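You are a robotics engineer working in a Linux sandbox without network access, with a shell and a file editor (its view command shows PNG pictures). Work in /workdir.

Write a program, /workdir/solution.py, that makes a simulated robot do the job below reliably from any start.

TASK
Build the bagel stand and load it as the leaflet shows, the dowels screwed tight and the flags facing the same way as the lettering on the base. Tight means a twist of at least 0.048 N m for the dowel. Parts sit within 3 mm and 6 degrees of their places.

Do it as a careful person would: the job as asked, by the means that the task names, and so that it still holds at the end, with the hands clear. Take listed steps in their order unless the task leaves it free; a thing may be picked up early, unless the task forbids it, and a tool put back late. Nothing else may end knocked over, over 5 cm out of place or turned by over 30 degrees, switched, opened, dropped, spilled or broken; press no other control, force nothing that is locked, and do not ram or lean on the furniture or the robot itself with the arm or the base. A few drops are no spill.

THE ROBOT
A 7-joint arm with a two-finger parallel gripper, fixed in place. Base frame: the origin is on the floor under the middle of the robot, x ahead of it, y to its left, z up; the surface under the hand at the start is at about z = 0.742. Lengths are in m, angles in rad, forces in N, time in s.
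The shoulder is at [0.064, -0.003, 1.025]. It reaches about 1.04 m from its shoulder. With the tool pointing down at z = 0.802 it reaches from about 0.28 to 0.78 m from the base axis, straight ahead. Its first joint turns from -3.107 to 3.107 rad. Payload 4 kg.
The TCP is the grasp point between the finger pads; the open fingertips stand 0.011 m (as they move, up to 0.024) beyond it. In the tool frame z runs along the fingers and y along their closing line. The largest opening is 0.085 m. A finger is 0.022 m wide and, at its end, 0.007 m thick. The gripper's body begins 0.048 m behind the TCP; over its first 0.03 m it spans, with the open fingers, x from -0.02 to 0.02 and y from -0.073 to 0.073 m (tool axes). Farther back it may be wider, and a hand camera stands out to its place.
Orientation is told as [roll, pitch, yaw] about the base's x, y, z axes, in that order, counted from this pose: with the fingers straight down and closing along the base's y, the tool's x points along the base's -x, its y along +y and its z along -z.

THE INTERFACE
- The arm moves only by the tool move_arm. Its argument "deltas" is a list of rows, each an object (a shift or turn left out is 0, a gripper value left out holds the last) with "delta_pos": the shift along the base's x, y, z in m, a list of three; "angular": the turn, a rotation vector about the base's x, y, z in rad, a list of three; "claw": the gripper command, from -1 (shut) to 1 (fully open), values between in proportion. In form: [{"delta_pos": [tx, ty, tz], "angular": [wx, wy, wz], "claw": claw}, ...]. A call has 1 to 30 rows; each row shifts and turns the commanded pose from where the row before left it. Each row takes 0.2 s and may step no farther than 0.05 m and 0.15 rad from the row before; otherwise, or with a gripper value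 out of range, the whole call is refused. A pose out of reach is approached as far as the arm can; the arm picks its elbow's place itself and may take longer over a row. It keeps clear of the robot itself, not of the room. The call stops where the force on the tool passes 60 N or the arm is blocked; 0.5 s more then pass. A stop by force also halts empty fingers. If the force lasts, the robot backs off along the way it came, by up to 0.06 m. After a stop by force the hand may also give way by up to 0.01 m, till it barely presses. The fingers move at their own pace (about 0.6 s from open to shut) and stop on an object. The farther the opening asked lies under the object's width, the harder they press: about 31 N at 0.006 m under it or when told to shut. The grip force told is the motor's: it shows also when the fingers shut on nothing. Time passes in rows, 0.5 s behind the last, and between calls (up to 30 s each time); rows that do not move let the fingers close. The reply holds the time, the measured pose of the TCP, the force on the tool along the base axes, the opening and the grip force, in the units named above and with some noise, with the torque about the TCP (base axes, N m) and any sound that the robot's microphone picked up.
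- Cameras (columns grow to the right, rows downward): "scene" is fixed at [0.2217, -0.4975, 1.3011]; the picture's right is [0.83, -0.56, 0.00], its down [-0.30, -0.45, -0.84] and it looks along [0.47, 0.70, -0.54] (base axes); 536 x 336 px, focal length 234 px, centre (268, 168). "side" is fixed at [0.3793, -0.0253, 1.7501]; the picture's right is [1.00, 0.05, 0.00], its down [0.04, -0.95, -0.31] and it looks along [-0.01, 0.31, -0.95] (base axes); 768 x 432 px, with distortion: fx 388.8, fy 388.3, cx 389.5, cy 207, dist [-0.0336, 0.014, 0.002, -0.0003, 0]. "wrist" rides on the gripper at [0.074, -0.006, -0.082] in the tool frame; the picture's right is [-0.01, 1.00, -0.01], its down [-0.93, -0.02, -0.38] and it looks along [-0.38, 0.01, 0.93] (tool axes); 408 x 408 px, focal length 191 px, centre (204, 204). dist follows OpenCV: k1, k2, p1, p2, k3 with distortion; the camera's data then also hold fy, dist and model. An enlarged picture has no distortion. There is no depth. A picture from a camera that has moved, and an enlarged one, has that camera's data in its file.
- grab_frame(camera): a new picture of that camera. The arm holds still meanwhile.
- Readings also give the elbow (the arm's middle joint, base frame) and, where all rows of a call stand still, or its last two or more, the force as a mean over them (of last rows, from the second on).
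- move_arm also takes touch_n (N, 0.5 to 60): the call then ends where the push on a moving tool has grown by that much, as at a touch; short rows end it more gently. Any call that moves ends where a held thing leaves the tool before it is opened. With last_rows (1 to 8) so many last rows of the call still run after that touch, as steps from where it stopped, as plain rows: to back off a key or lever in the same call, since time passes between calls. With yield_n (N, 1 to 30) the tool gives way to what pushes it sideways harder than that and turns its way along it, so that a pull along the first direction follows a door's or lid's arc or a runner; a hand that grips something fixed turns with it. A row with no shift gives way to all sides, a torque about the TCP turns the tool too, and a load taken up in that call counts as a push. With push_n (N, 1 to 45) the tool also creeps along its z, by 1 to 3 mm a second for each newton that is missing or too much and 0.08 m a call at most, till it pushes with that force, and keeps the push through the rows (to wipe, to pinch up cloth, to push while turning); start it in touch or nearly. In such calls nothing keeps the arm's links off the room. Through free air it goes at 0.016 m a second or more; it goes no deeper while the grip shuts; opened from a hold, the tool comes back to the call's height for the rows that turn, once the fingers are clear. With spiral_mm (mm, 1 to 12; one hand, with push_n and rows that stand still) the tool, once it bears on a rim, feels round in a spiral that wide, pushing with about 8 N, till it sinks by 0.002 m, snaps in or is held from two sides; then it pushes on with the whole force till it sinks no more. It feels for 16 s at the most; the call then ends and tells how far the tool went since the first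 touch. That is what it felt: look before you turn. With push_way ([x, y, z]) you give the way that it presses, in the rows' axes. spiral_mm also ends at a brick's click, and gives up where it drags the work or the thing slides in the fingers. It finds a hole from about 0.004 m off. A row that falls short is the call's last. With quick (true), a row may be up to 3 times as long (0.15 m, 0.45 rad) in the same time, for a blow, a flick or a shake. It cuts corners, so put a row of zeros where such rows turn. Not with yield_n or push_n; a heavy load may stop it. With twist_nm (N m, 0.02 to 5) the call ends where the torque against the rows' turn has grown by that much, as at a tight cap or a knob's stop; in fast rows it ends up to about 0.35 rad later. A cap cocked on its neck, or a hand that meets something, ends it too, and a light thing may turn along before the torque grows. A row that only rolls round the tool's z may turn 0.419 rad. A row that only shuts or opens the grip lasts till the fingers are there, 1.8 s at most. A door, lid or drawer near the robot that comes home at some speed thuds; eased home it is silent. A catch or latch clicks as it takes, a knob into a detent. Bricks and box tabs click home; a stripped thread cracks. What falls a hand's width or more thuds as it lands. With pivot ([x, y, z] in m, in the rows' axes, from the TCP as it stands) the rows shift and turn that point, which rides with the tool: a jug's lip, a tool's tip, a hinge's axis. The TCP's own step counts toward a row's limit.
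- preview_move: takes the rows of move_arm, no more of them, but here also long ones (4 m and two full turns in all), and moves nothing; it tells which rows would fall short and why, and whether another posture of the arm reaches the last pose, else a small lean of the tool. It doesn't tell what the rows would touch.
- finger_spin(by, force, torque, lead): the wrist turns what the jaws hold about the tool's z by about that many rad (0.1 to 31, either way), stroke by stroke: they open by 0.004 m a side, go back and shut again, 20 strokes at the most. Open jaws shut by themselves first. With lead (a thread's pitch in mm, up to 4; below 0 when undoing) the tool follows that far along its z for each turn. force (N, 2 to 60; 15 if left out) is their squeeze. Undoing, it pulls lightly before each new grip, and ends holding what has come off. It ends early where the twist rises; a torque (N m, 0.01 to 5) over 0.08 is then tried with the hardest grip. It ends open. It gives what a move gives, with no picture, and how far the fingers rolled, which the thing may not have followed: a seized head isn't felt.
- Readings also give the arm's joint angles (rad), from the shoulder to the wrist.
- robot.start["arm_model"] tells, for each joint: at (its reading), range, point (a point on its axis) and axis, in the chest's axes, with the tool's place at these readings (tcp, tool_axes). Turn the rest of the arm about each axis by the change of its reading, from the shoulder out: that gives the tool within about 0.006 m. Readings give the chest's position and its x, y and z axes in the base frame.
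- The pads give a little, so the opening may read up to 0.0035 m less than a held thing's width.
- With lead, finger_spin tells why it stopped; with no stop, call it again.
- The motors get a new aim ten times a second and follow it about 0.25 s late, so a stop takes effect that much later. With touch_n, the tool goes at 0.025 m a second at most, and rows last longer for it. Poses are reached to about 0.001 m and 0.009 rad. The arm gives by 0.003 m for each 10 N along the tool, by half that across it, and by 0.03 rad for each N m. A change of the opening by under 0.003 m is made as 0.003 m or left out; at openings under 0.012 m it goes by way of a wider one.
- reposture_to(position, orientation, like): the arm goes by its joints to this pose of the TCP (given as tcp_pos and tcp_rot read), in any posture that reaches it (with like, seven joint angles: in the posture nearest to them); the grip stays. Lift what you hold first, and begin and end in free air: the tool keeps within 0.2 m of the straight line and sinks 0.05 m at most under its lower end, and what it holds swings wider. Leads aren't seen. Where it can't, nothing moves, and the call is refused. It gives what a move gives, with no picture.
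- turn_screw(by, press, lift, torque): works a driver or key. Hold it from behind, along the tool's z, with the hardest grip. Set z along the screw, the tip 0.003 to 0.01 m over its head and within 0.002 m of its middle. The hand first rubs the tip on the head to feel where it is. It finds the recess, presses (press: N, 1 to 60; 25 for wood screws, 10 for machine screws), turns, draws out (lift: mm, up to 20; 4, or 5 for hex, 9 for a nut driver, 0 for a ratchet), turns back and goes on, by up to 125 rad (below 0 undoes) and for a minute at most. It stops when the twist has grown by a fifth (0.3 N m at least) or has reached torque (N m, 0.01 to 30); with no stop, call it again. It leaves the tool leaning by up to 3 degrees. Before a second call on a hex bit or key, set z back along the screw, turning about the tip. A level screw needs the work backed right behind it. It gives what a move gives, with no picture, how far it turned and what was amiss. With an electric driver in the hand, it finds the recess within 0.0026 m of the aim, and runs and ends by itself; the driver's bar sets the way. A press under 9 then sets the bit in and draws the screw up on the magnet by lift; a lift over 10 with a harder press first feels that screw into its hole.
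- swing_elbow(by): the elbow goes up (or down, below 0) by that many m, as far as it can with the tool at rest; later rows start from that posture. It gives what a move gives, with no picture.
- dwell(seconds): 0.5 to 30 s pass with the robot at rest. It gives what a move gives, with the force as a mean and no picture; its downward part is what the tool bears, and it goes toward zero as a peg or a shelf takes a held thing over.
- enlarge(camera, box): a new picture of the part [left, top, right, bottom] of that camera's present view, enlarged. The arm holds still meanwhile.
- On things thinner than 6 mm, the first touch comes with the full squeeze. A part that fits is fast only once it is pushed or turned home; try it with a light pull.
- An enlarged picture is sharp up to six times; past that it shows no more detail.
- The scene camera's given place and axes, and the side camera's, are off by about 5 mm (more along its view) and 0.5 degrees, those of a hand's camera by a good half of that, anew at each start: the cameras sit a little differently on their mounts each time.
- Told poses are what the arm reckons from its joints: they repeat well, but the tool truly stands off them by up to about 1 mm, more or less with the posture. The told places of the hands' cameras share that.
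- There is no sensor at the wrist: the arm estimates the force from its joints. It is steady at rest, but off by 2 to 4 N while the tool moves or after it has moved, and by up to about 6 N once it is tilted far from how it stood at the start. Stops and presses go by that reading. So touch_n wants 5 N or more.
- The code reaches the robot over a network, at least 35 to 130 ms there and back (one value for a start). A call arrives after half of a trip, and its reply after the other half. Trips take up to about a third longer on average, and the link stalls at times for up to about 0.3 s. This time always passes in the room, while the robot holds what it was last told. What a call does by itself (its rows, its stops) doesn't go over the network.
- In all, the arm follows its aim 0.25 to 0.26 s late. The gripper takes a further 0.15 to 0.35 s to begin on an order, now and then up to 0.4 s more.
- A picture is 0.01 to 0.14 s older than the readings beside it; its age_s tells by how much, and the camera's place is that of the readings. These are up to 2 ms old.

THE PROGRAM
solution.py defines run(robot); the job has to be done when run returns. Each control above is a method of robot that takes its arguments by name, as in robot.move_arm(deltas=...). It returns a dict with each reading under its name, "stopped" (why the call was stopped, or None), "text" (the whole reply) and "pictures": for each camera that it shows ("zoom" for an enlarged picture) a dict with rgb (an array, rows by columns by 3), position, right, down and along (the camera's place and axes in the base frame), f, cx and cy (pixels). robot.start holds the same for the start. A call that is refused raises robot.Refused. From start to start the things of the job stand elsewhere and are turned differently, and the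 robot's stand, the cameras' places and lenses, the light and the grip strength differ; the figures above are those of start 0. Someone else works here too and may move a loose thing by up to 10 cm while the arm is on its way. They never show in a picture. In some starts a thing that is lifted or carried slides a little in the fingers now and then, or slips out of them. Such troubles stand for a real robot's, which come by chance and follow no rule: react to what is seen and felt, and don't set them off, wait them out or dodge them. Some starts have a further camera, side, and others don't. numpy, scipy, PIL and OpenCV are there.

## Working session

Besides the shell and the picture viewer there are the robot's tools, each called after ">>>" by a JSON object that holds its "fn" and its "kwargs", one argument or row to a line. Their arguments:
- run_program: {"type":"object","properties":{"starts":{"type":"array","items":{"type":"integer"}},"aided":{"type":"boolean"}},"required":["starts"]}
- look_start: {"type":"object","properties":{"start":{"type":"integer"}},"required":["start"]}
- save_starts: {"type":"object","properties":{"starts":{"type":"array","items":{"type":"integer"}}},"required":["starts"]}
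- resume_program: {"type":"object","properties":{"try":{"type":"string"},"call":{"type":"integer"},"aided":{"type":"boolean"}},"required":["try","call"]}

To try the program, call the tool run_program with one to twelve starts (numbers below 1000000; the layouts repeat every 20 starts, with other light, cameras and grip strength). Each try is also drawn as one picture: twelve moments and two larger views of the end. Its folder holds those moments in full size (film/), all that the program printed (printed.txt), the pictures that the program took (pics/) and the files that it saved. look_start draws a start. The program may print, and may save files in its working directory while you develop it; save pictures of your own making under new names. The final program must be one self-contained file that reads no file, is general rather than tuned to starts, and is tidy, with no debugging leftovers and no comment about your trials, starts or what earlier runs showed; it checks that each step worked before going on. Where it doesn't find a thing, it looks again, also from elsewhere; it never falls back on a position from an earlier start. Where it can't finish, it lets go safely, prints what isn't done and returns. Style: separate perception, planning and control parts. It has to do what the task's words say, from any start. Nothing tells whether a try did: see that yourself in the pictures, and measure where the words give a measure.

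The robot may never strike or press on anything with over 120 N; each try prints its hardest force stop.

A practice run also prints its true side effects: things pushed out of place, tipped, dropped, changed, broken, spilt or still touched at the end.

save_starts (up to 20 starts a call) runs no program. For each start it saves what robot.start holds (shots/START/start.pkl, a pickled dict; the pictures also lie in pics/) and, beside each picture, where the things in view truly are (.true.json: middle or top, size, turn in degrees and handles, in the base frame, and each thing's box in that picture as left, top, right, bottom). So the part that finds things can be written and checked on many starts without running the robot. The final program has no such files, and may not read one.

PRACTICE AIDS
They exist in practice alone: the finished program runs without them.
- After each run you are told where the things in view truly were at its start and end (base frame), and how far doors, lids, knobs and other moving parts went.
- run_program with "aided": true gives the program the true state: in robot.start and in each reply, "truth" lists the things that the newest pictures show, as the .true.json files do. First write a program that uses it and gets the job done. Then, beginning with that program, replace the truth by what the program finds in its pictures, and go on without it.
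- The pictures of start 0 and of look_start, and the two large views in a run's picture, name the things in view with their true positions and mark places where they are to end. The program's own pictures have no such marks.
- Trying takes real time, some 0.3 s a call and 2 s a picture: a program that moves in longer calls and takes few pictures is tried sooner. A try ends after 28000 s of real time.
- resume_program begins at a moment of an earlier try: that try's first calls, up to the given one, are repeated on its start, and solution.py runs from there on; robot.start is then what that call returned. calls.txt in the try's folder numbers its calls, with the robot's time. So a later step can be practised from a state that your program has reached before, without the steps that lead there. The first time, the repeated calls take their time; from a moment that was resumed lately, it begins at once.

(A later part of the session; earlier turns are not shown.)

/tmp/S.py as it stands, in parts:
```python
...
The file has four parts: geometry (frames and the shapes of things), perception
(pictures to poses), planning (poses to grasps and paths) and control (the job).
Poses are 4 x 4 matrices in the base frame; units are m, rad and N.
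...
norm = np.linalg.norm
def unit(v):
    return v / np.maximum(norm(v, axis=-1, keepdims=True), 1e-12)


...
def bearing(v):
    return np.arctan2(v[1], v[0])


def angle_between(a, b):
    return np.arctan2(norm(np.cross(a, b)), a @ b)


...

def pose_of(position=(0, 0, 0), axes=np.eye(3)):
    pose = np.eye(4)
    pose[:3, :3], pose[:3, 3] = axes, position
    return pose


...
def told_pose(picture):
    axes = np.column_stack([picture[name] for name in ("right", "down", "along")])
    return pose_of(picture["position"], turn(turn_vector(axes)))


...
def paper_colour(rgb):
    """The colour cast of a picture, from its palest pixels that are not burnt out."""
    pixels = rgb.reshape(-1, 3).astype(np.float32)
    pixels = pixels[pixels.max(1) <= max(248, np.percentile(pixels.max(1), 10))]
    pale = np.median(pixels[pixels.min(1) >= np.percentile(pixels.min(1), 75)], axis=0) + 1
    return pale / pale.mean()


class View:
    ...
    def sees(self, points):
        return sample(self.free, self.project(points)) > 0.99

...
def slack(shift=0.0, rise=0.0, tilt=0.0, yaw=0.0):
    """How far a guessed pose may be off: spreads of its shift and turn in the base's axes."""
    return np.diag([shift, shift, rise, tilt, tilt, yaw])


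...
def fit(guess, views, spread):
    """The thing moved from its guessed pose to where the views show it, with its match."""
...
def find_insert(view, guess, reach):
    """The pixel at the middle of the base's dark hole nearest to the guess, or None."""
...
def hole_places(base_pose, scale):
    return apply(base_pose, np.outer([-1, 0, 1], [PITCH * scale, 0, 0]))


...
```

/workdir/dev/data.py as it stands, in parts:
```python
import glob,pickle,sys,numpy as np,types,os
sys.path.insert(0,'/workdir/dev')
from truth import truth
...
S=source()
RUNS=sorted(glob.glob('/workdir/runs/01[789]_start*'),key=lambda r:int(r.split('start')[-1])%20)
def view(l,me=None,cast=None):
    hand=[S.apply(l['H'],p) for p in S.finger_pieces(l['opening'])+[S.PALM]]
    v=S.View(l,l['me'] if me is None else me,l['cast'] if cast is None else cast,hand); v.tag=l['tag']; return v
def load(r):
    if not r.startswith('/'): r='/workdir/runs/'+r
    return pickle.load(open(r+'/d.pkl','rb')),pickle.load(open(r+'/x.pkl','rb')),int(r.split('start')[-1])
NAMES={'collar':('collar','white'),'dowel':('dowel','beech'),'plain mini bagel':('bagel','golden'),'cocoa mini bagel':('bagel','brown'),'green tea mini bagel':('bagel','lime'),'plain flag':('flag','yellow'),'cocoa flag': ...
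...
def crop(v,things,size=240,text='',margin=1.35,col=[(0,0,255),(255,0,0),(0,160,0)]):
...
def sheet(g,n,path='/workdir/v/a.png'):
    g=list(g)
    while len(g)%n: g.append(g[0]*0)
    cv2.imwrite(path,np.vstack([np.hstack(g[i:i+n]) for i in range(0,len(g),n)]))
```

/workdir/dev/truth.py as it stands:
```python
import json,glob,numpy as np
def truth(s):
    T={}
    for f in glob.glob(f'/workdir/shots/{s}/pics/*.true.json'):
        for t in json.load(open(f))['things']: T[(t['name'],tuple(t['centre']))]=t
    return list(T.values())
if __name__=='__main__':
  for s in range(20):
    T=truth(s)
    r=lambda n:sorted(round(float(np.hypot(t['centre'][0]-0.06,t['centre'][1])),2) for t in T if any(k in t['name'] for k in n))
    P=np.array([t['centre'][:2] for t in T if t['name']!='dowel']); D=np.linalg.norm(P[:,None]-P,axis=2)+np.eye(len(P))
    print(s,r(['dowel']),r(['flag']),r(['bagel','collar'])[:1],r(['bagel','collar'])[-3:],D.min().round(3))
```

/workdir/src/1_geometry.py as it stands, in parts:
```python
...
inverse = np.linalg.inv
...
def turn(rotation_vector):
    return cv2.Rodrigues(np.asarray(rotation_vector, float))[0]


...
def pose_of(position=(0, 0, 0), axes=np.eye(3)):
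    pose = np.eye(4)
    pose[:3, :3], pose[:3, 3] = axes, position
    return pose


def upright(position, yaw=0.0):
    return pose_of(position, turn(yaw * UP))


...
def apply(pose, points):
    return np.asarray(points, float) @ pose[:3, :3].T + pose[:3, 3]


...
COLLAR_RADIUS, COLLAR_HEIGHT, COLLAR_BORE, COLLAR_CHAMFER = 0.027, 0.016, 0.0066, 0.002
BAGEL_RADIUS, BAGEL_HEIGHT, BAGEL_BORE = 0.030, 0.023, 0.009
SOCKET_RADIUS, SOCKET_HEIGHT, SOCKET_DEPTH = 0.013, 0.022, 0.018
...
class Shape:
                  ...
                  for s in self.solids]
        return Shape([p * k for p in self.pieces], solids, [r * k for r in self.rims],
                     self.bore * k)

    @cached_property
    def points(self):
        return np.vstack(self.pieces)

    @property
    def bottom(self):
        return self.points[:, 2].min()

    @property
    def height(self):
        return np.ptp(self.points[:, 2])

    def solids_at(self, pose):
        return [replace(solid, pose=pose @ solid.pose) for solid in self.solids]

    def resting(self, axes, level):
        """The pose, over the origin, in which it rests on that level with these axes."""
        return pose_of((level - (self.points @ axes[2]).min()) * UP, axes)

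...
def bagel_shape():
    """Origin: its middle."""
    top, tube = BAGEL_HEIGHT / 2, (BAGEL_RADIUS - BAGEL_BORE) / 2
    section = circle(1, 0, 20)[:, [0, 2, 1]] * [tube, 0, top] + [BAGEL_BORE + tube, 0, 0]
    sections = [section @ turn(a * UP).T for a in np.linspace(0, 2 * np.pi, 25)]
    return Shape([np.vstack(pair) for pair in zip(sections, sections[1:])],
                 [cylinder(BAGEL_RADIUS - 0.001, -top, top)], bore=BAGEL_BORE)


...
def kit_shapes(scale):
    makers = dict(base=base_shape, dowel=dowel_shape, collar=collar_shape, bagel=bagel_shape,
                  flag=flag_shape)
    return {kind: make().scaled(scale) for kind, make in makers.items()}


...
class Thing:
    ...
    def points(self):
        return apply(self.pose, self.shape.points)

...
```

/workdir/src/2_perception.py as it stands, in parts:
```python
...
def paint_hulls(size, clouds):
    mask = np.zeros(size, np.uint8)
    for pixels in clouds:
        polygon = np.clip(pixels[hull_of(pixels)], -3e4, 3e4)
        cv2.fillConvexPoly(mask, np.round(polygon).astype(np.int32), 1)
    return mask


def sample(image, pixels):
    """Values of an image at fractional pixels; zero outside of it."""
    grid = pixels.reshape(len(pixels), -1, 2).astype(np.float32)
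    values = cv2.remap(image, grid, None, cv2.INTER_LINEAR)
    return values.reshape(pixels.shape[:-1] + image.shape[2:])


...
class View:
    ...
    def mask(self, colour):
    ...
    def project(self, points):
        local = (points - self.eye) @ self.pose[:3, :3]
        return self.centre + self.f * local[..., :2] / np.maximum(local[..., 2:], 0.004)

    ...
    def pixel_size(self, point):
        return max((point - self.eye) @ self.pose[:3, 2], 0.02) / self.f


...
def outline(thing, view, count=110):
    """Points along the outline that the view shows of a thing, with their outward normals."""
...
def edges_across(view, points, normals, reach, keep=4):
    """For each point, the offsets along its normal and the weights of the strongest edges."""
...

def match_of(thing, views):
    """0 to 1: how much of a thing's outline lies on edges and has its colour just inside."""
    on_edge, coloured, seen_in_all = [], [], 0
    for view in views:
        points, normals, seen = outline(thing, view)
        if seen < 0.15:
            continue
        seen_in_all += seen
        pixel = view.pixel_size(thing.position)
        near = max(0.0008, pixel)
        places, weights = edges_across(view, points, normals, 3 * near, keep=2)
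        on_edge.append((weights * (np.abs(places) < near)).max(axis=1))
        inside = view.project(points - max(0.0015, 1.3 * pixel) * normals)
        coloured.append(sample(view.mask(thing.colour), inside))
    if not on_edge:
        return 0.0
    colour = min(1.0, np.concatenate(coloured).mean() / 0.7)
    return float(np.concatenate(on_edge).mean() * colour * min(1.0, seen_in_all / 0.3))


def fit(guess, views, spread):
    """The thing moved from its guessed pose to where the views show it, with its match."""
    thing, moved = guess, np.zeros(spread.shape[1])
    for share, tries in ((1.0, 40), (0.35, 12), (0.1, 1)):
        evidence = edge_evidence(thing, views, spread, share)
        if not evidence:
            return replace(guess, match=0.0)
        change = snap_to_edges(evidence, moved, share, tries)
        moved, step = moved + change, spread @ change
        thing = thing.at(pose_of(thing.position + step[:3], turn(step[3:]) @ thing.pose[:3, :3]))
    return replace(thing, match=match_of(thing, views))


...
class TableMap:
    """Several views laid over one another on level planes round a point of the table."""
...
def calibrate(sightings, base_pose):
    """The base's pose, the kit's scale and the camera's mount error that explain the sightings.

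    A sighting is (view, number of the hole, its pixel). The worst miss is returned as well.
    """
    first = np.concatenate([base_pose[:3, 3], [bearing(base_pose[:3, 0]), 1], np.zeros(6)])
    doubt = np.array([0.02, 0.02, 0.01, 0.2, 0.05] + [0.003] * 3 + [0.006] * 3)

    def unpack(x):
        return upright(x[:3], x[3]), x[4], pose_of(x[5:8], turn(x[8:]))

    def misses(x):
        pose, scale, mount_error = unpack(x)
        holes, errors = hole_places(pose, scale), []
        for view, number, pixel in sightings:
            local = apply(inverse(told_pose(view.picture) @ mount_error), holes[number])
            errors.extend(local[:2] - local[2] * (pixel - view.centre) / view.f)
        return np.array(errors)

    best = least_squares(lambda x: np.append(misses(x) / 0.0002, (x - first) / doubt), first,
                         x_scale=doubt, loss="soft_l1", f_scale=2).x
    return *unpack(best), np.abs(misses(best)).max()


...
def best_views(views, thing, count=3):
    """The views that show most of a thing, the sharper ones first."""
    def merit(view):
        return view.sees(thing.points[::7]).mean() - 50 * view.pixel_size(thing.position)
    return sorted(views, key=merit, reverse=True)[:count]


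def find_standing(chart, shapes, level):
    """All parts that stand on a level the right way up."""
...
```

View /workdir/v/a.png

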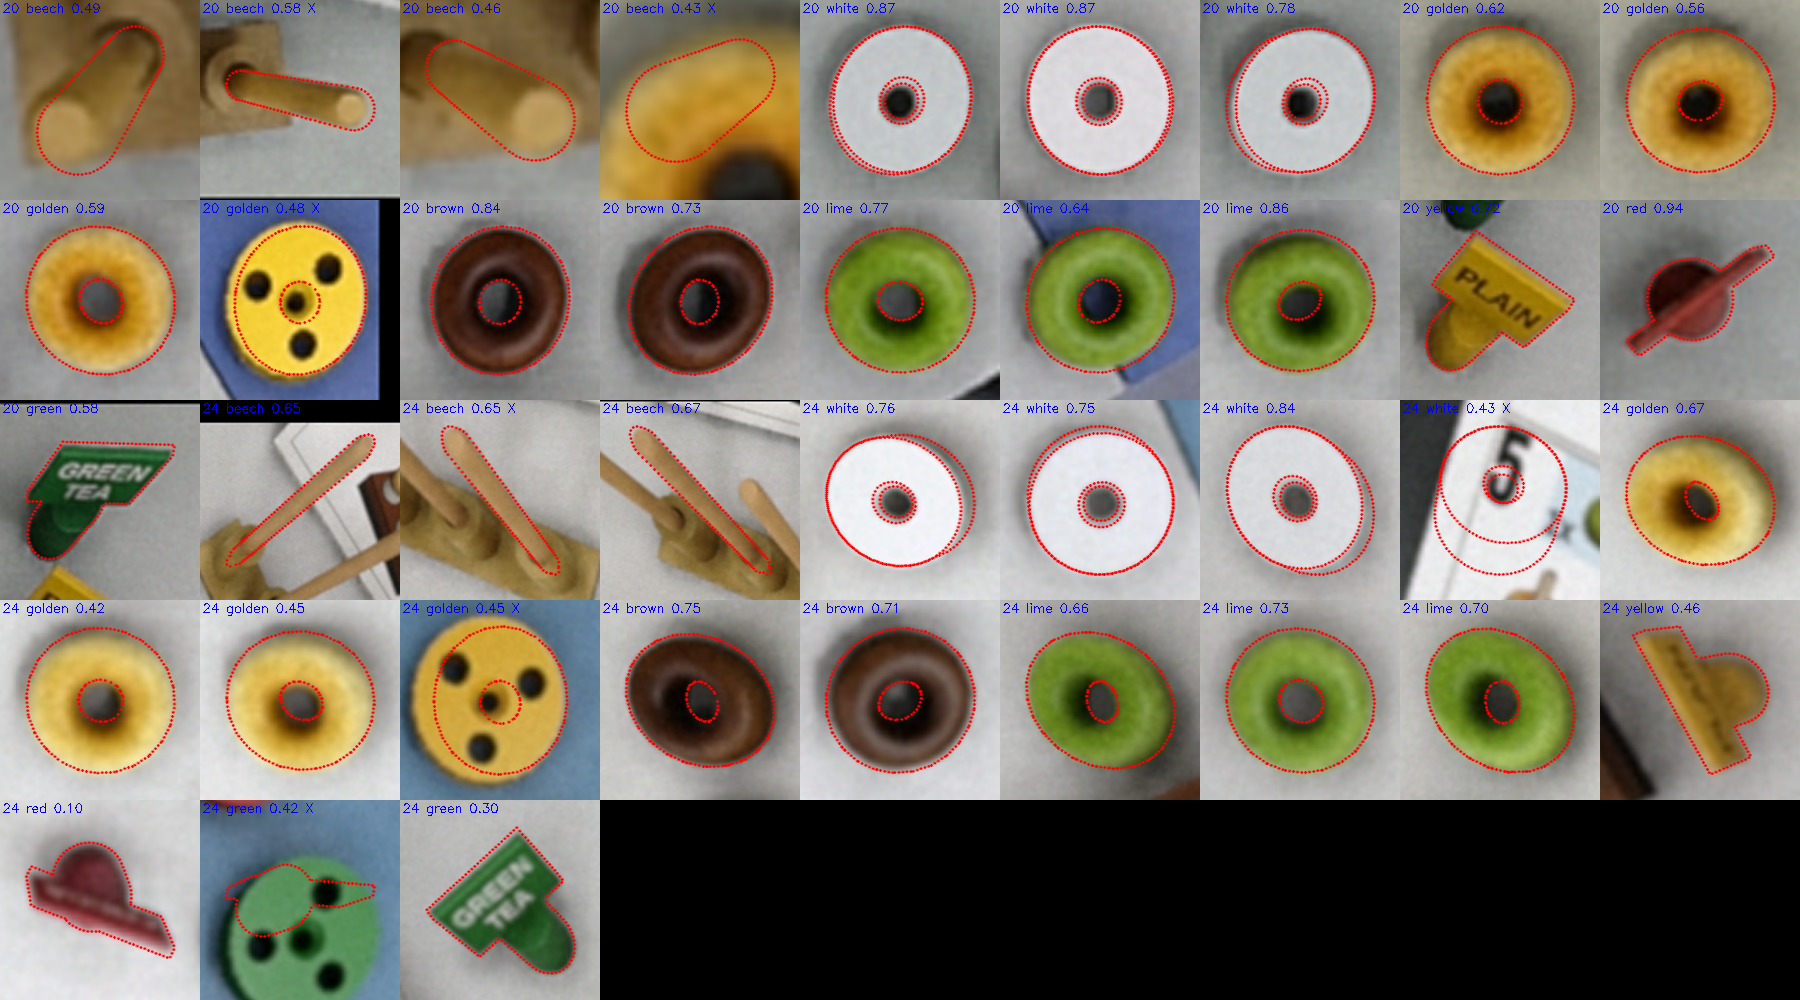

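```bash
cd /workdir && cat > dev/t3.py <<'EOF'
import sys; sys.path.insert(0,'/workdir/dev')
from data import *
g=[]
for s in range(20):
    st=pickle.load(open(f'/workdir/shots/{s}/start.pkl','rb')); p=st['pictures']['side']
    im=p['rgb']/S.paper_colour(p['rgb']); T=truth(s)
    P=np.array([t['centre'] for t in T]); R=np.array([p['right'],p['down'],p['along']]); q=(P-p['position'])@R.T; u=q[:,:2]/q[:,2:]*p['f']+[p['cx'],p['cy']]
    c=(u.min(0)+u.max(0))/2; k=1.0*389/p['f']*np.median(q[:,2])/1.08
    M=np.array([[k,0,200-c[0]*k],[0,k,190-c[1]*k]])
    o=cv2.warpAffine(np.clip(im,0,255).astype(np.uint8)[:,:,::-1].copy(),M,(400,360),flags=cv2.INTER_AREA); cv2.putText(o,str(s),(3,20),0,.7,(0,0,255),2); g.append(o)
sheet(g,5)
EOF
python3 dev/t3.py
```

```text
(no output)
```

View /workdir/v/a.png

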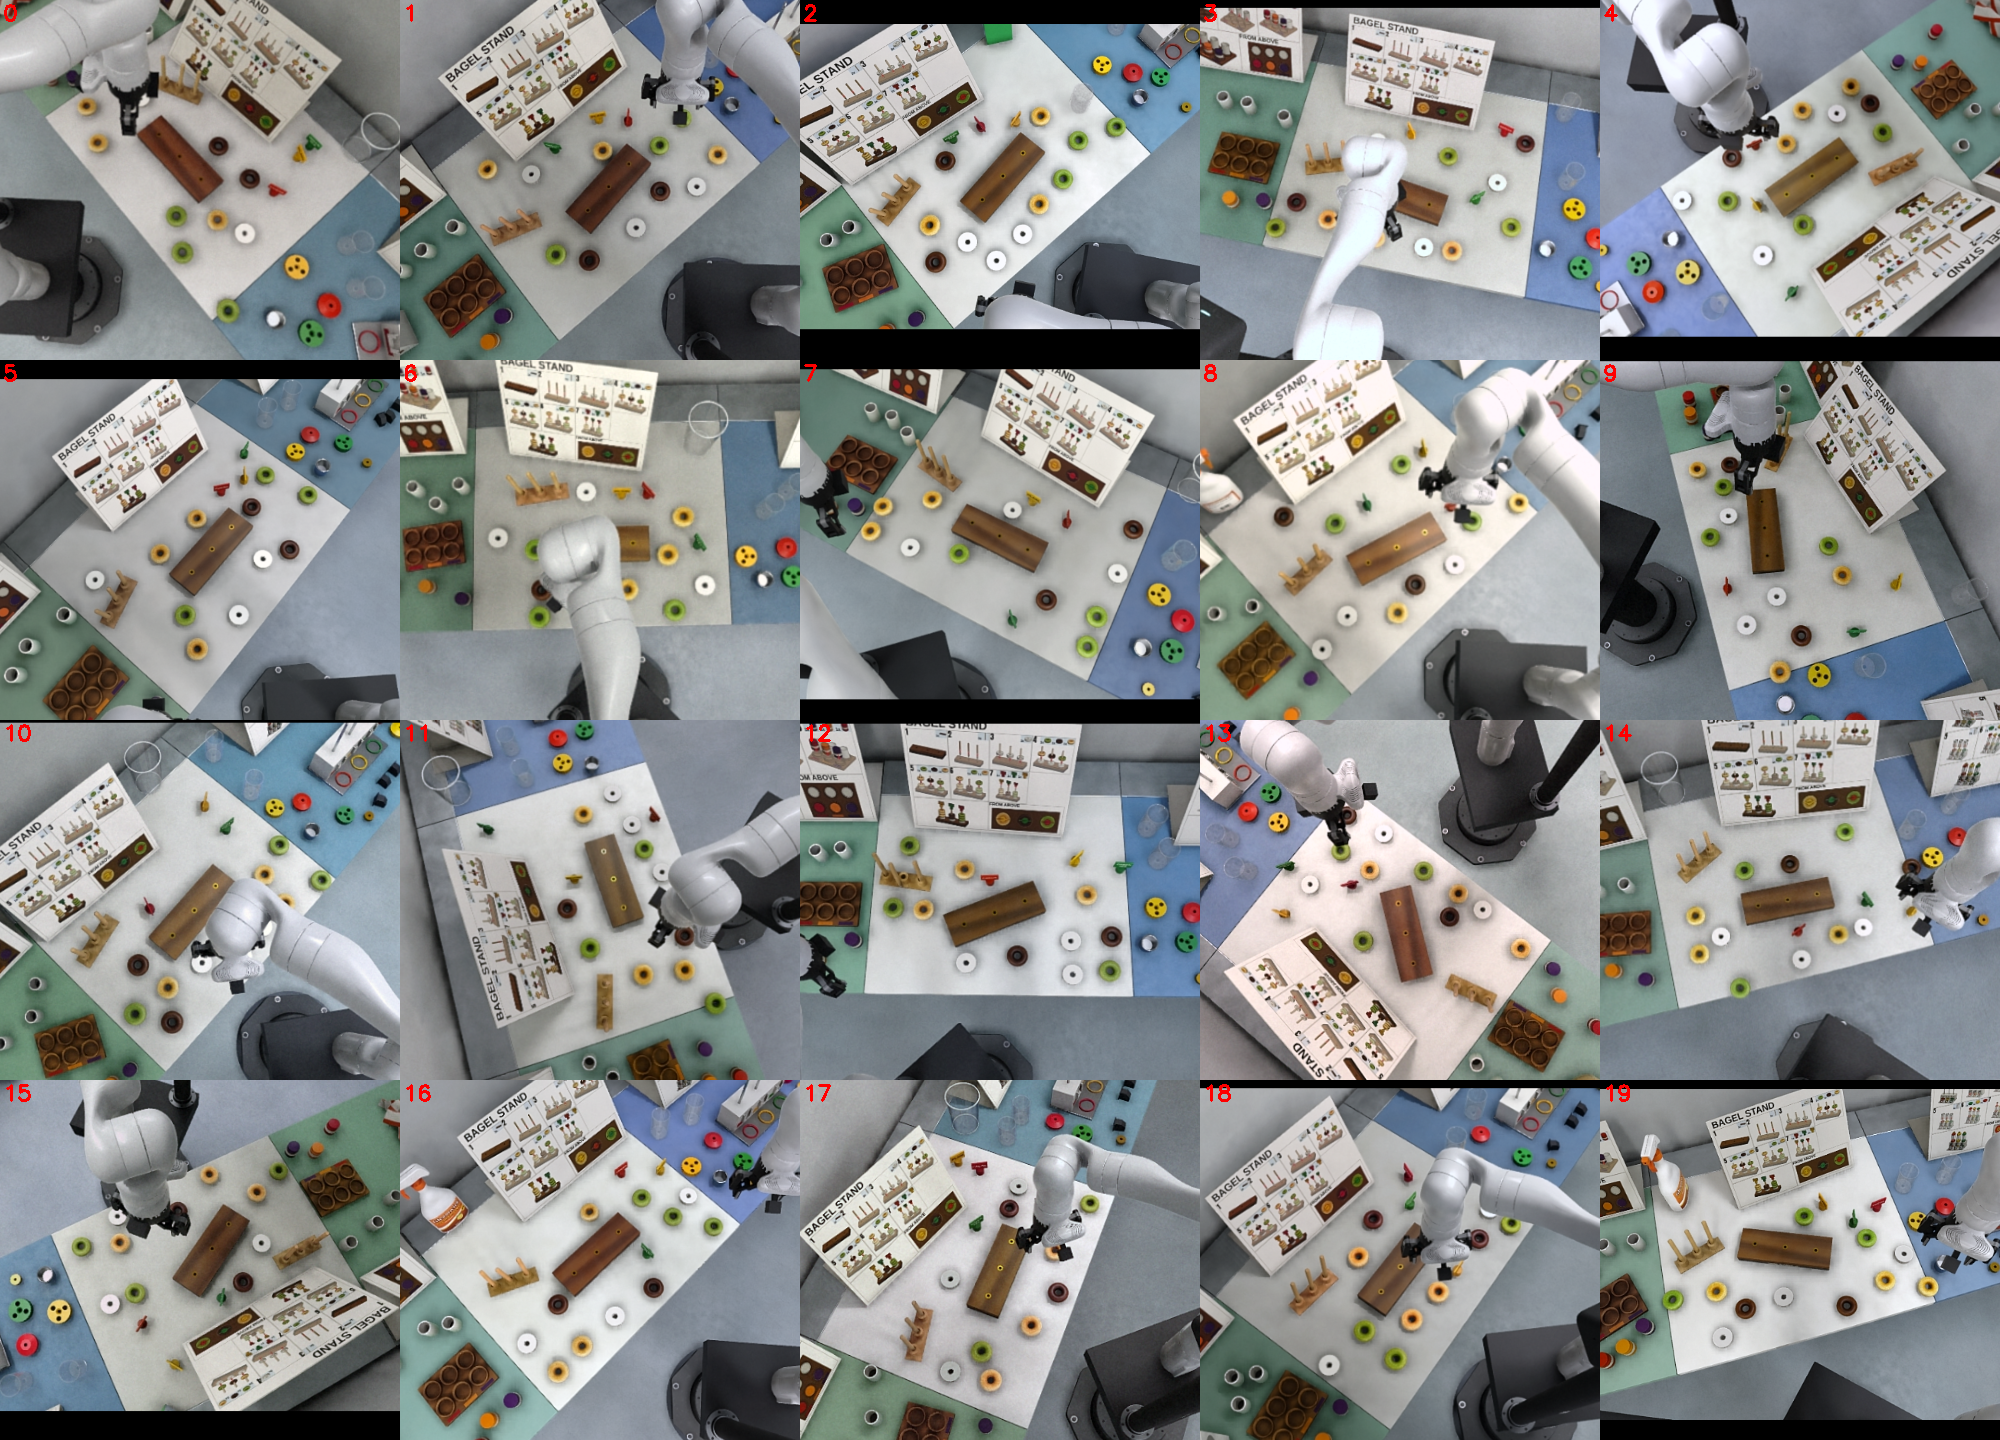

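```bash
cd /workdir && cat >> src/2_perception.py <<'EOF'


# ---- Reading the leaflet's "from above" panel.

def dark_quadrangles(view):
    """Corners of the dark four-sided patches that lie wholly in a view."""
    _, saturation, value = view.hsv
    dark = (value * (1 - saturation) < 0.4).astype(np.uint8)
    dark = cv2.morphologyEx(dark, cv2.MORPH_OPEN, np.ones((3, 3)))
    for contour in cv2.findContours(dark, cv2.RETR_LIST, cv2.CHAIN_APPROX_NONE)[0]:
        rough = cv2.approxPolyDP(contour, 0.025 * cv2.arcLength(contour, True), True)[:, 0]
        pixels = contour[:, 0].astype(np.float32)
        if len(rough) != 4 or cv2.contourArea(contour) < 1200 or sample(view.free, pixels).min() < 1:
            continue
        sides = []
        for a, b in zip(rough, np.roll(rough, -1, axis=0)):
            along = (pixels - a) @ unit(b - a) / norm(b - a)
            off = norm(pixels - a - np.outer(along, b - a), axis=1)
            on_side = np.vstack([pixels[(np.abs(along - 0.5) < 0.4) & (off < 5)], a, b])
            dx, dy, x, y = cv2.fitLine(on_side, cv2.DIST_HUBER, 0, 0.01, 0.01)[:, 0]
            sides.append(np.cross([x, y, 1], [dx, dy, 0]))
        crossings = np.cross(np.roll(sides, 1, axis=0), sides)
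        yield crossings[:, :2] / crossings[:, 2:]
EOF
cat > dev/t4.py <<'EOF'
import sys; sys.path.insert(0,'/workdir/dev')
from data import *
g=[]; B=[]
for r in RUNS:
    L,X,s=load(r); cast=np.median([l['cast'] for l in L if l['tag']=='survey'],axis=0); V=[view(l,cast=cast) for l in L if l['tag']=='survey']
    table=X['pose'][2,3]-0.03*X['scale']; Q=[]
    for v in V:
        for q in S.dark_quadrangles(v):
            # counter-clockwise in picture; start at bottom-left
            rays=v.rays(q); k=np.argmin(rays[:,2]+np.roll(rays[:,2],-1)-10*np.tile([1,-1],2)*np.sign(np.linalg.norm(rays-np.roll(rays,-1,0),axis=1)@[1,-1,1,-1])); q=np.roll(q,-k,0)
            Hm=cv2.getPerspectiveTransform(q.astype(np.float32),np.float32([[0,60],[170,60],[170,0],[0,0]]))
            im=cv2.warpPerspective(v.rgb,Hm,(170,60)); m=cv2.warpPerspective(v.mask('lime'),Hm,(170,60))
            if m[:,113:].mean()>0.08: Q.append((v,q)); g.append(np.clip(im[:,:,::-1]*255,0,255).astype(np.uint8))
    P=[]
    for k in range(4):
        A=sum(np.eye(3)-np.outer(v.rays(q[k]),v.rays(q[k])) for v,q in Q); b=sum((np.eye(3)-np.outer(v.rays(q[k]),v.rays(q[k])))@v.eye for v,q in Q)
        P.append(np.linalg.lstsq(A,b,rcond=None)[0] if Q else np.zeros(3))
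    P=np.array(P); u=(P[1]-P[0]+P[2]-P[3])/2; w=(P[3]-P[0]+P[2]-P[1])/2
    print(s,len(Q),'w %.3f h %.3f z %.3f lean %.2f yaw %.2f'%(S.norm(u),S.norm(w),P[:,2].mean()-table,S.angle_between(w,S.UP),S.bearing(u)),P.mean(0)[:2].round(2),'sc %.2f'%X['scale'])
    if len(Q)>1 and len(B)<4:
        a,b=np.meshgrid(np.arange(-0.36,0.16,0.002),np.arange(0.32,-0.08,-0.002)); G=P.mean(0)+a[...,None]*S.unit(u)+b[...,None]*S.unit(w)
        ims=[S.sample(v.rgb,v.project(G)) for v in V[4:8]]; n=sum((i.sum(2)>0)*1. for i in ims)
        B.append(np.clip(sum(ims)/np.maximum(n,1)[...,None]*255,0,255).astype(np.uint8)[:,:,::-1])
sheet(g,8); a=cv2.imread('/workdir/v/a.png'); b=np.hstack(B); b=np.hstack([b,np.zeros((200,a.shape[1]-b.shape[1],3),np.uint8)]); cv2.imwrite('/workdir/v/a.png',np.vstack([b,a]))
EOF
python3 dev/t4.py
```

```text
20 3 w 0.178 h 0.060 z 0.042 lean 0.52 yaw -0.75 [0.62 0.5 ] sc 0.96
1 2 w 0.188 h 0.066 z 0.046 lean 0.49 yaw -0.76 [0.67 0.49] sc 0.94
22 2 w 0.194 h 0.066 z 0.048 lean 0.52 yaw -0.77 [0.45 0.69] sc 0.96
3 1 w 0.269 h 0.144 z -0.211 lean 0.19 yaw -0.61 [0.68 0.74] sc 0.94
24 2 w 0.190 h 0.065 z 0.046 lean 0.51 yaw -0.88 [0.61 0.57] sc 0.95
5 2 w 0.167 h 0.056 z 0.040 lean 0.53 yaw -0.82 [0.8  0.42] sc 0.95
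26 2 w 0.167 h 0.057 z 0.041 lean 0.52 yaw -0.92 [0.55 0.61] sc 1.03
7 3 w 0.182 h 0.063 z 0.043 lean 0.51 yaw -0.90 [0.62 0.52] sc 0.94
28 3 w 0.179 h 0.063 z 0.044 lean 0.49 yaw -0.82 [0.74 0.48] sc 0.98
9 2 w 0.168 h 0.057 z 0.041 lean 0.52 yaw -0.72 [0.7  0.48] sc 0.93
30 2 w 0.183 h 0.063 z 0.043 lean 0.52 yaw -0.98 [0.66 0.54] sc 1.03
11 3 w 0.176 h 0.060 z 0.043 lean 0.51 yaw -0.61 [0.58 0.53] sc 0.94
32 2 w 0.188 h 0.064 z 0.046 lean 0.51 yaw -0.80 [0.67 0.52] sc 0.99
13 3 w 0.180 h 0.062 z 0.044 lean 0.50 yaw -1.03 [0.63 0.5 ] sc 0.93
34 1 w 0.380 h 0.170 z -0.318 lean 0.26 yaw -0.86 [0.77 0.64] sc 0.93
15 2 w 0.185 h 0.063 z 0.045 lean 0.51 yaw -0.69 [0.59 0.53] sc 0.96
36 0 w 0.000 h 0.000 z -0.740 lean 0.00 yaw 0.00 [0. 0.] sc 0.95
17 3 w 0.176 h 0.060 z 0.042 lean 0.52 yaw -1.06 [0.64 0.48] sc 0.96
38 2 w 0.181 h 0.063 z 0.044 lean 0.52 yaw -0.87 [0.61 0.56] sc 1.00
19 3 w 0.170 h 0.060 z 0.042 lean 0.50 yaw -0.65 [0.69 0.47] sc 0.98
```

View /workdir/v/a.png

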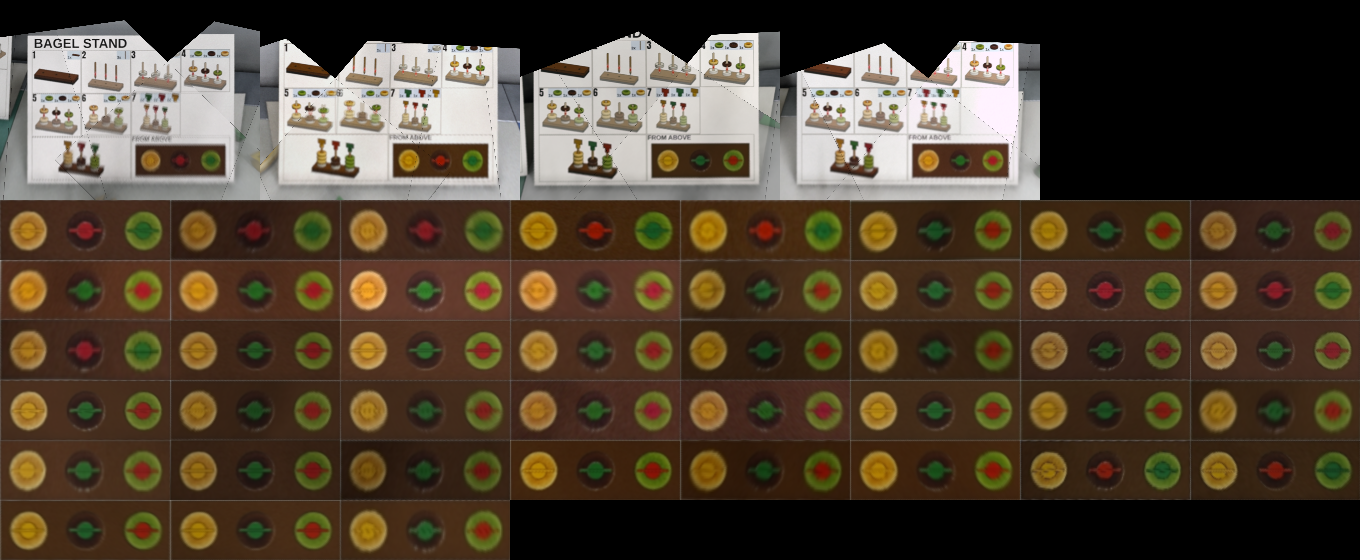

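```bash
cd /workdir && sed -i 's/^BAGEL_RADIUS, BAGEL_HEIGHT, BAGEL_BORE = 0.030,/BAGEL_RADIUS, BAGEL_HEIGHT, BAGEL_BORE = 0.029,/; s/cylinder(BAGEL_RADIUS - 0.001, -top, top)/cylinder(BAGEL_RADIUS, -top, top)/' src/1_geometry.py && cat > dev/t5.py <<'EOF'
import sys; sys.path.insert(0,'/workdir/dev')
from data import *
out=[]
for r in RUNS:
    L,X,s=load(r); T=truth(s); sh=S.kit_shapes(X['scale']); holes=S.hole_places(X['pose'],X['scale']); H=[]; R=[]
    for l in L:
        v=view(l,me=X['me']); P=S.told_pose(l)
        if l['tag']=='hole':
            k=int(np.argmin(S.norm(v.project(holes)-204,axis=1))); px=S.find_insert(v,holes[k],0.003)
            if px is not None: H.append((P,k,(px-v.centre)/v.f))
        if l['tag']=='survey':
            for t in T:
                kd,c=NAMES[t['name']]
                if kd in('bagel','collar'):
                    th=S.Thing(kd,c,sh[kd],S.upright(t['centre']))
                    if v.sees(th.points[::9]).all():
                        f=S.fit(th,[v],S.slack(0.003,1e-5)); R.append((P,np.array(t['centre']),(v.project(f.position)-v.centre)/v.f))
    out.append((s,H,R,X['pose'],X['scale'],np.mean([t['foot_top_z'][0] for t in T if t['name']!='dowel'])))
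pickle.dump(out,open('/tmp/cal.pkl','wb'))
EOF
time python3 dev/t5.py; cat > dev/t6.py <<'EOF'
import sys; sys.path.insert(0,'/workdir/dev')
from data import *
from scipy.optimize import least_squares
D=pickle.load(open('/tmp/cal.pkl','rb'))
def res(P,me,p,u):
    l=S.apply(S.inverse(P@me),p); return l[:2]-l[2]*u
def cal(H,pose,sig,nuis,dt=0.003,dr=0.006):
    st=sorted({tuple(P[:3,3].round(2)) for P,_,_ in H}); idx=[st.index(tuple(P[:3,3].round(2))) for P,_,_ in H]
    x0=np.concatenate([pose[:3,3],[S.bearing(pose[:3,0]),1],np.zeros(6+3*len(st))]); d=np.array([.02,.02,.01,.2,.05,dt,dt,1.5*dt]+[dr]*3+[nuis]*3*len(st))
    def f(x):
        h=S.hole_places(S.upright(x[:3],x[3]),x[4]); me=S.pose_of(x[5:8],S.turn(x[8:11])); n=x[11:].reshape(-1,3)
        return np.append(np.ravel([res(P,me,h[k]+n[i],u) for (P,k,u),i in zip(H,idx)])/sig,(x-x0)/d)
    return least_squares(f,x0,x_scale=d).x
for sig,nuis in ((2e-4,1e-6),(1e-4,3e-4)):
  E=[]
  for s,H,R,pose,sc,tab in D:
    x=cal(H,pose,sig,nuis); me=S.pose_of(x[5:8],S.turn(x[8:11]))
    e=np.array([res(P,me,p,u) for P,p,u in R])
    t=least_squares(lambda y:np.ravel([res(P,S.pose_of(y[:3],S.turn(y[3:6])),p+[y[6],y[7],0],u) for P,p,u in R]+[y[:2]*.1,y[6:]*.5])*1e3,np.zeros(8),loss='soft_l1')
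    E.append((np.sqrt((e**2).sum(1).mean())*1e3,(x[2]-tab)/x[4]*1e3))
    if nuis>1e-5 and s in(20,3,7,32,1,24): print(s,len(H),'rms %.1f best %.1f'%(E[-1][0],np.sqrt(2*np.mean(t.fun**2))),(x[5:11]*1e3).round(1),(t.x*1e3).round(1))
  E=np.array(E); print(sig,nuis,E[:,0].round(1),E.mean(0),E.std(0))
EOF
python3 dev/t6.py
```

```text
0.0002 1e-06 [2.4 1.  0.8 1.9 1.4 1.1 0.8 1.6 0.7 1.  1.  1.4 1.3 1.  1.2 1.3 1.9 0.7
 1.4 1.2] [ 1.25807605 30.39795632] [0.42023161 0.60235385]
20 12 rms 2.2 best 0.6 [-2.9 -1.5 -1.1 -3.2  3.1  1.4] [-3.6 -2.1 -2.4 -2.6  4.4 -2.7 -0.9 -0.3]
1 11 rms 1.1 best 0.6 [-3.9  2.6 -0.3  1.6  1.2 -5.1] [-3.6  0.9 -0.1 -2.1  0.6 -0.7  0.4 -0.4]
3 11 rms 1.1 best 0.7 [ 0.9 -0.9 -8.7  0.3 -0.3  1.8] [-0.6 -1.1 -8.2  0.8  0.9 -0.  -0.3  0.4]
24 11 rms 1.0 best 0.7 [ 2.9 -0.7  2.1 -3.  -2.5  1.5] [ 3.4 -0.5  2.9 -2.  -3.3  1.8  0.  -0.6]
7 12 rms 1.3 best 0.6 [-1.9 -1.8  1.4  2.3  3.4 -5. ] [-0.2 -2.4  0.8  0.4  0.  -2.2  0.1 -0.9]
32 11 rms 1.5 best 0.5 [ 0.2  0.9  4.4  5.4 -0.4 -5.2] [ 0.1 -2.2  5.5 -1.4  0.5 -8.1  0.4  0.2]
0.0001 0.0003 [2.2 1.1 0.8 1.1 1.  0.7 0.8 1.3 0.9 1.  1.8 1.4 1.5 1.2 1.6 1.  1.9 0.9
 1.5 1.2] [ 1.25506664 30.36049113] [0.4026521  0.66148546]
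real	0m17.219s
user	0m17.321s
sys	0m0.190s
```

```bash
cd /workdir && python3 - <<'EOF'
import re
p='src/2_perception.py'; s=open(p).read()
a=s.index('def match_of'); b=s.index('def fit(')
s=s[:a]+'''def edge_share(thing, view, points, normals):
    """The share of these outline points that lie on an edge of the picture."""
    near = 0.0007 + 0.7 * view.pixel_size(thing.position)
    places, weights = edges_across(view, points, normals, 3 * near, keep=3)
    return (weights * np.exp(-0.5 * (places / near) ** 4)).max(axis=1).mean()


def colour_shares(thing, view):
    """The shares of a thing's silhouette, and of a band round it, that have its colour."""
    body = paint_hulls(view.free.shape, [view.project(piece) for piece in thing.pieces])
    inside, outside = (cv2.distanceTransform(mask, cv2.DIST_L2, 3) for mask in (body, 1 - body))
    blur = 2 + 0.0007 / view.pixel_size(thing.position)
    areas = inside >= min(blur, 0.7 * inside.max()), (outside > blur) & (outside < 2 * blur)
    return [(view.mask(thing.colour) * view.free)[area].sum() / max(view.free[area].sum(), 1)
            for area in areas]


def match_of(thing, views):
    """0 to 1: how well the views bear out a thing's outline and colour."""
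    merits, weights = [], []
    for view in views:
        points, normals, seen = outline(thing, view)
        if seen > 0.15:
            within, around = colour_shares(thing, view)
            merits.append([edge_share(thing, view, points, normals), within, around])
            weights.append(seen)
    return np.average(merits, axis=0, weights=weights) if merits else np.zeros(3)


'''+s[b:]
s=s.replace("[0.003] * 3 + [0.006] * 3","[0.003, 0.003, 0.005] + [0.005] * 3")
open(p,'w').write(s)
p='src/1_geometry.py'; s=open(p).read()
s=s.replace('''    @property
    def solids(self):
        return self.shape.solids_at''','''    @property
    def pieces(self):
        return [apply(self.pose, piece) for piece in self.shape.pieces]

    @property
    def solids(self):
        return self.shape.solids_at''')
open(p,'w').write(s)
EOF
cat > dev/t7.py <<'EOF'
import sys; sys.path.insert(0,'/workdir/dev')
from data import *
out=[]
for r in RUNS[int(sys.argv[1])::2]:
    L,X,s=load(r); cast=np.median([l['cast'] for l in L if l['tag']=='survey'],axis=0); V=[view(l,cast=cast) for l in L if l['tag']=='survey']
    table=X['pose'][2,3]-0.03*X['scale']; sh=S.kit_shapes(X['scale'])
    F=S.find_standing(S.TableMap(V,X['pose'][:3,3],0.55),sh,table); T=truth(s)
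    d=[np.array(t['centre']) for t in T if t['name']=='dowel']
    T=T+[dict(name='dowel',centre=c,extra=1) for c in (2*d[0]-d[1],2*d[1]-d[0])]; hit=set()
    for f in F:
        mid=f.position-(0.073*f.pose[:3,2] if f.kind=='dowel' else 0)
        e,i=min((np.linalg.norm(mid[:2]-t['centre'][:2]),i) for i,t in enumerate(T) if NAMES[t['name']]==(f.kind,f.colour))
        if e<0.02: hit.add(i)
        out.append((s,f.colour,e,np.zeros(3)+f.match,crop(S.best_views(V,f)[0],[f],160,'%d %s %s'%(s,f.colour[:2],(np.zeros(3)+f.match*100).astype(int)))))
    miss=[t['name'] for i,t in enumerate(T[:16]) if i not in hit]
    if miss or len(hit)<17: print(s,'missed',miss,len(hit))
pickle.dump(out,open(f'/tmp/f{sys.argv[1]}.pkl','wb'))
EOF
export OMP_NUM_THREADS=1; (python3 dev/t7.py 0 & python3 dev/t7.py 1; wait); cat > dev/t8.py <<'EOF'
import sys; sys.path.insert(0,'/workdir/dev')
from data import *
D=sum([pickle.load(open(f'/tmp/f{k}.pkl','rb')) for k in (0,1)],[]); g=[]
for c in ('beech','white','golden','brown','lime','yellow','red','green'):
    sc=lambda d:d[3][0]*min(1,d[3][1]/(.75 if c in('red','green') else .95))*(1-(0 if c in('white','beech') else 1)*d[3][2])
    T=sorted([d for d in D if d[1]==c and d[2]<0.02],key=sc); F=sorted([d for d in D if d[1]==c and d[2]>=0.02],key=sc)[::-1]
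    M=np.array([d[3] for d in T]); print(c,len(T),'min',M.min(0).round(2),'med',np.median(M,0).round(2),'T',[round(sc(d),2) for d in T[:5]],'F',[round(sc(d),2) for d in F[:5]])
    row=[d[4] for d in T[:5]+F[:5]]; g+=row+[row[0]*0]*(10-len(row))
sheet(g,10)
EOF
python3 dev/t8.py | sed 's/np.float64//g'
```

```text
7 missed ['green tea flag'] 16
beech 60 min [0.43 0.96 0.31] med [0.73 1.   0.47] T [(0.43), (0.45), (0.47), (0.51), (0.56)] F [(0.65), (0.58), (0.45), (0.45), (0.45)]
white 60 min [0.65 0.91 0.86] med [0.86 0.96 1.  ] T [(0.65), (0.75), (0.77), (0.78), (0.8)] F [(0.51), (0.47), (0.41), (0.41), (0.41)]
golden 60 min [0.57 0.86 0.  ] med [0.73 1.   0.  ] T [(0.57), (0.57), (0.58), (0.59), (0.59)] F [(0.7), (0.66), (0.58), (0.54), (0.5)]
brown 40 min [0.79 0.87 0.  ] med [0.88 0.98 0.  ] T [(0.79), (0.81), (0.81), (0.82), (0.82)] F [(0.2), (0.2), (0.19), (0.18), (0.18)]
lime 60 min [0.66 0.97 0.  ] med [0.78 0.99 0.  ] T [(0.66), (0.68), (0.69), (0.69), (0.69)] F [(0.39), (0.16), (0.13), (0.09), (0.08)]
yellow 20 min [0.64 0.99 0.  ] med [0.89 1.   0.  ] T [(0.64), (0.76), (0.78), (0.83), (0.84)] F [(0.34), (0.32), (0.31), (0.3), (0.29)]
red 20 min [0.82 0.8  0.  ] med [0.96 0.98 0.  ] T [(0.82), (0.87), (0.89), (0.91), (0.91)] F [(0.37), (0.36), (0.35), (0.32), (0.32)]
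green 19 min [0.5  0.39 0.  ] med [0.94 0.84 0.  ] T [(0.26), (0.43), (0.71), (0.72), (0.78)] F [(0.37), (0.36), (0.34), (0.32), (0.31)]
```

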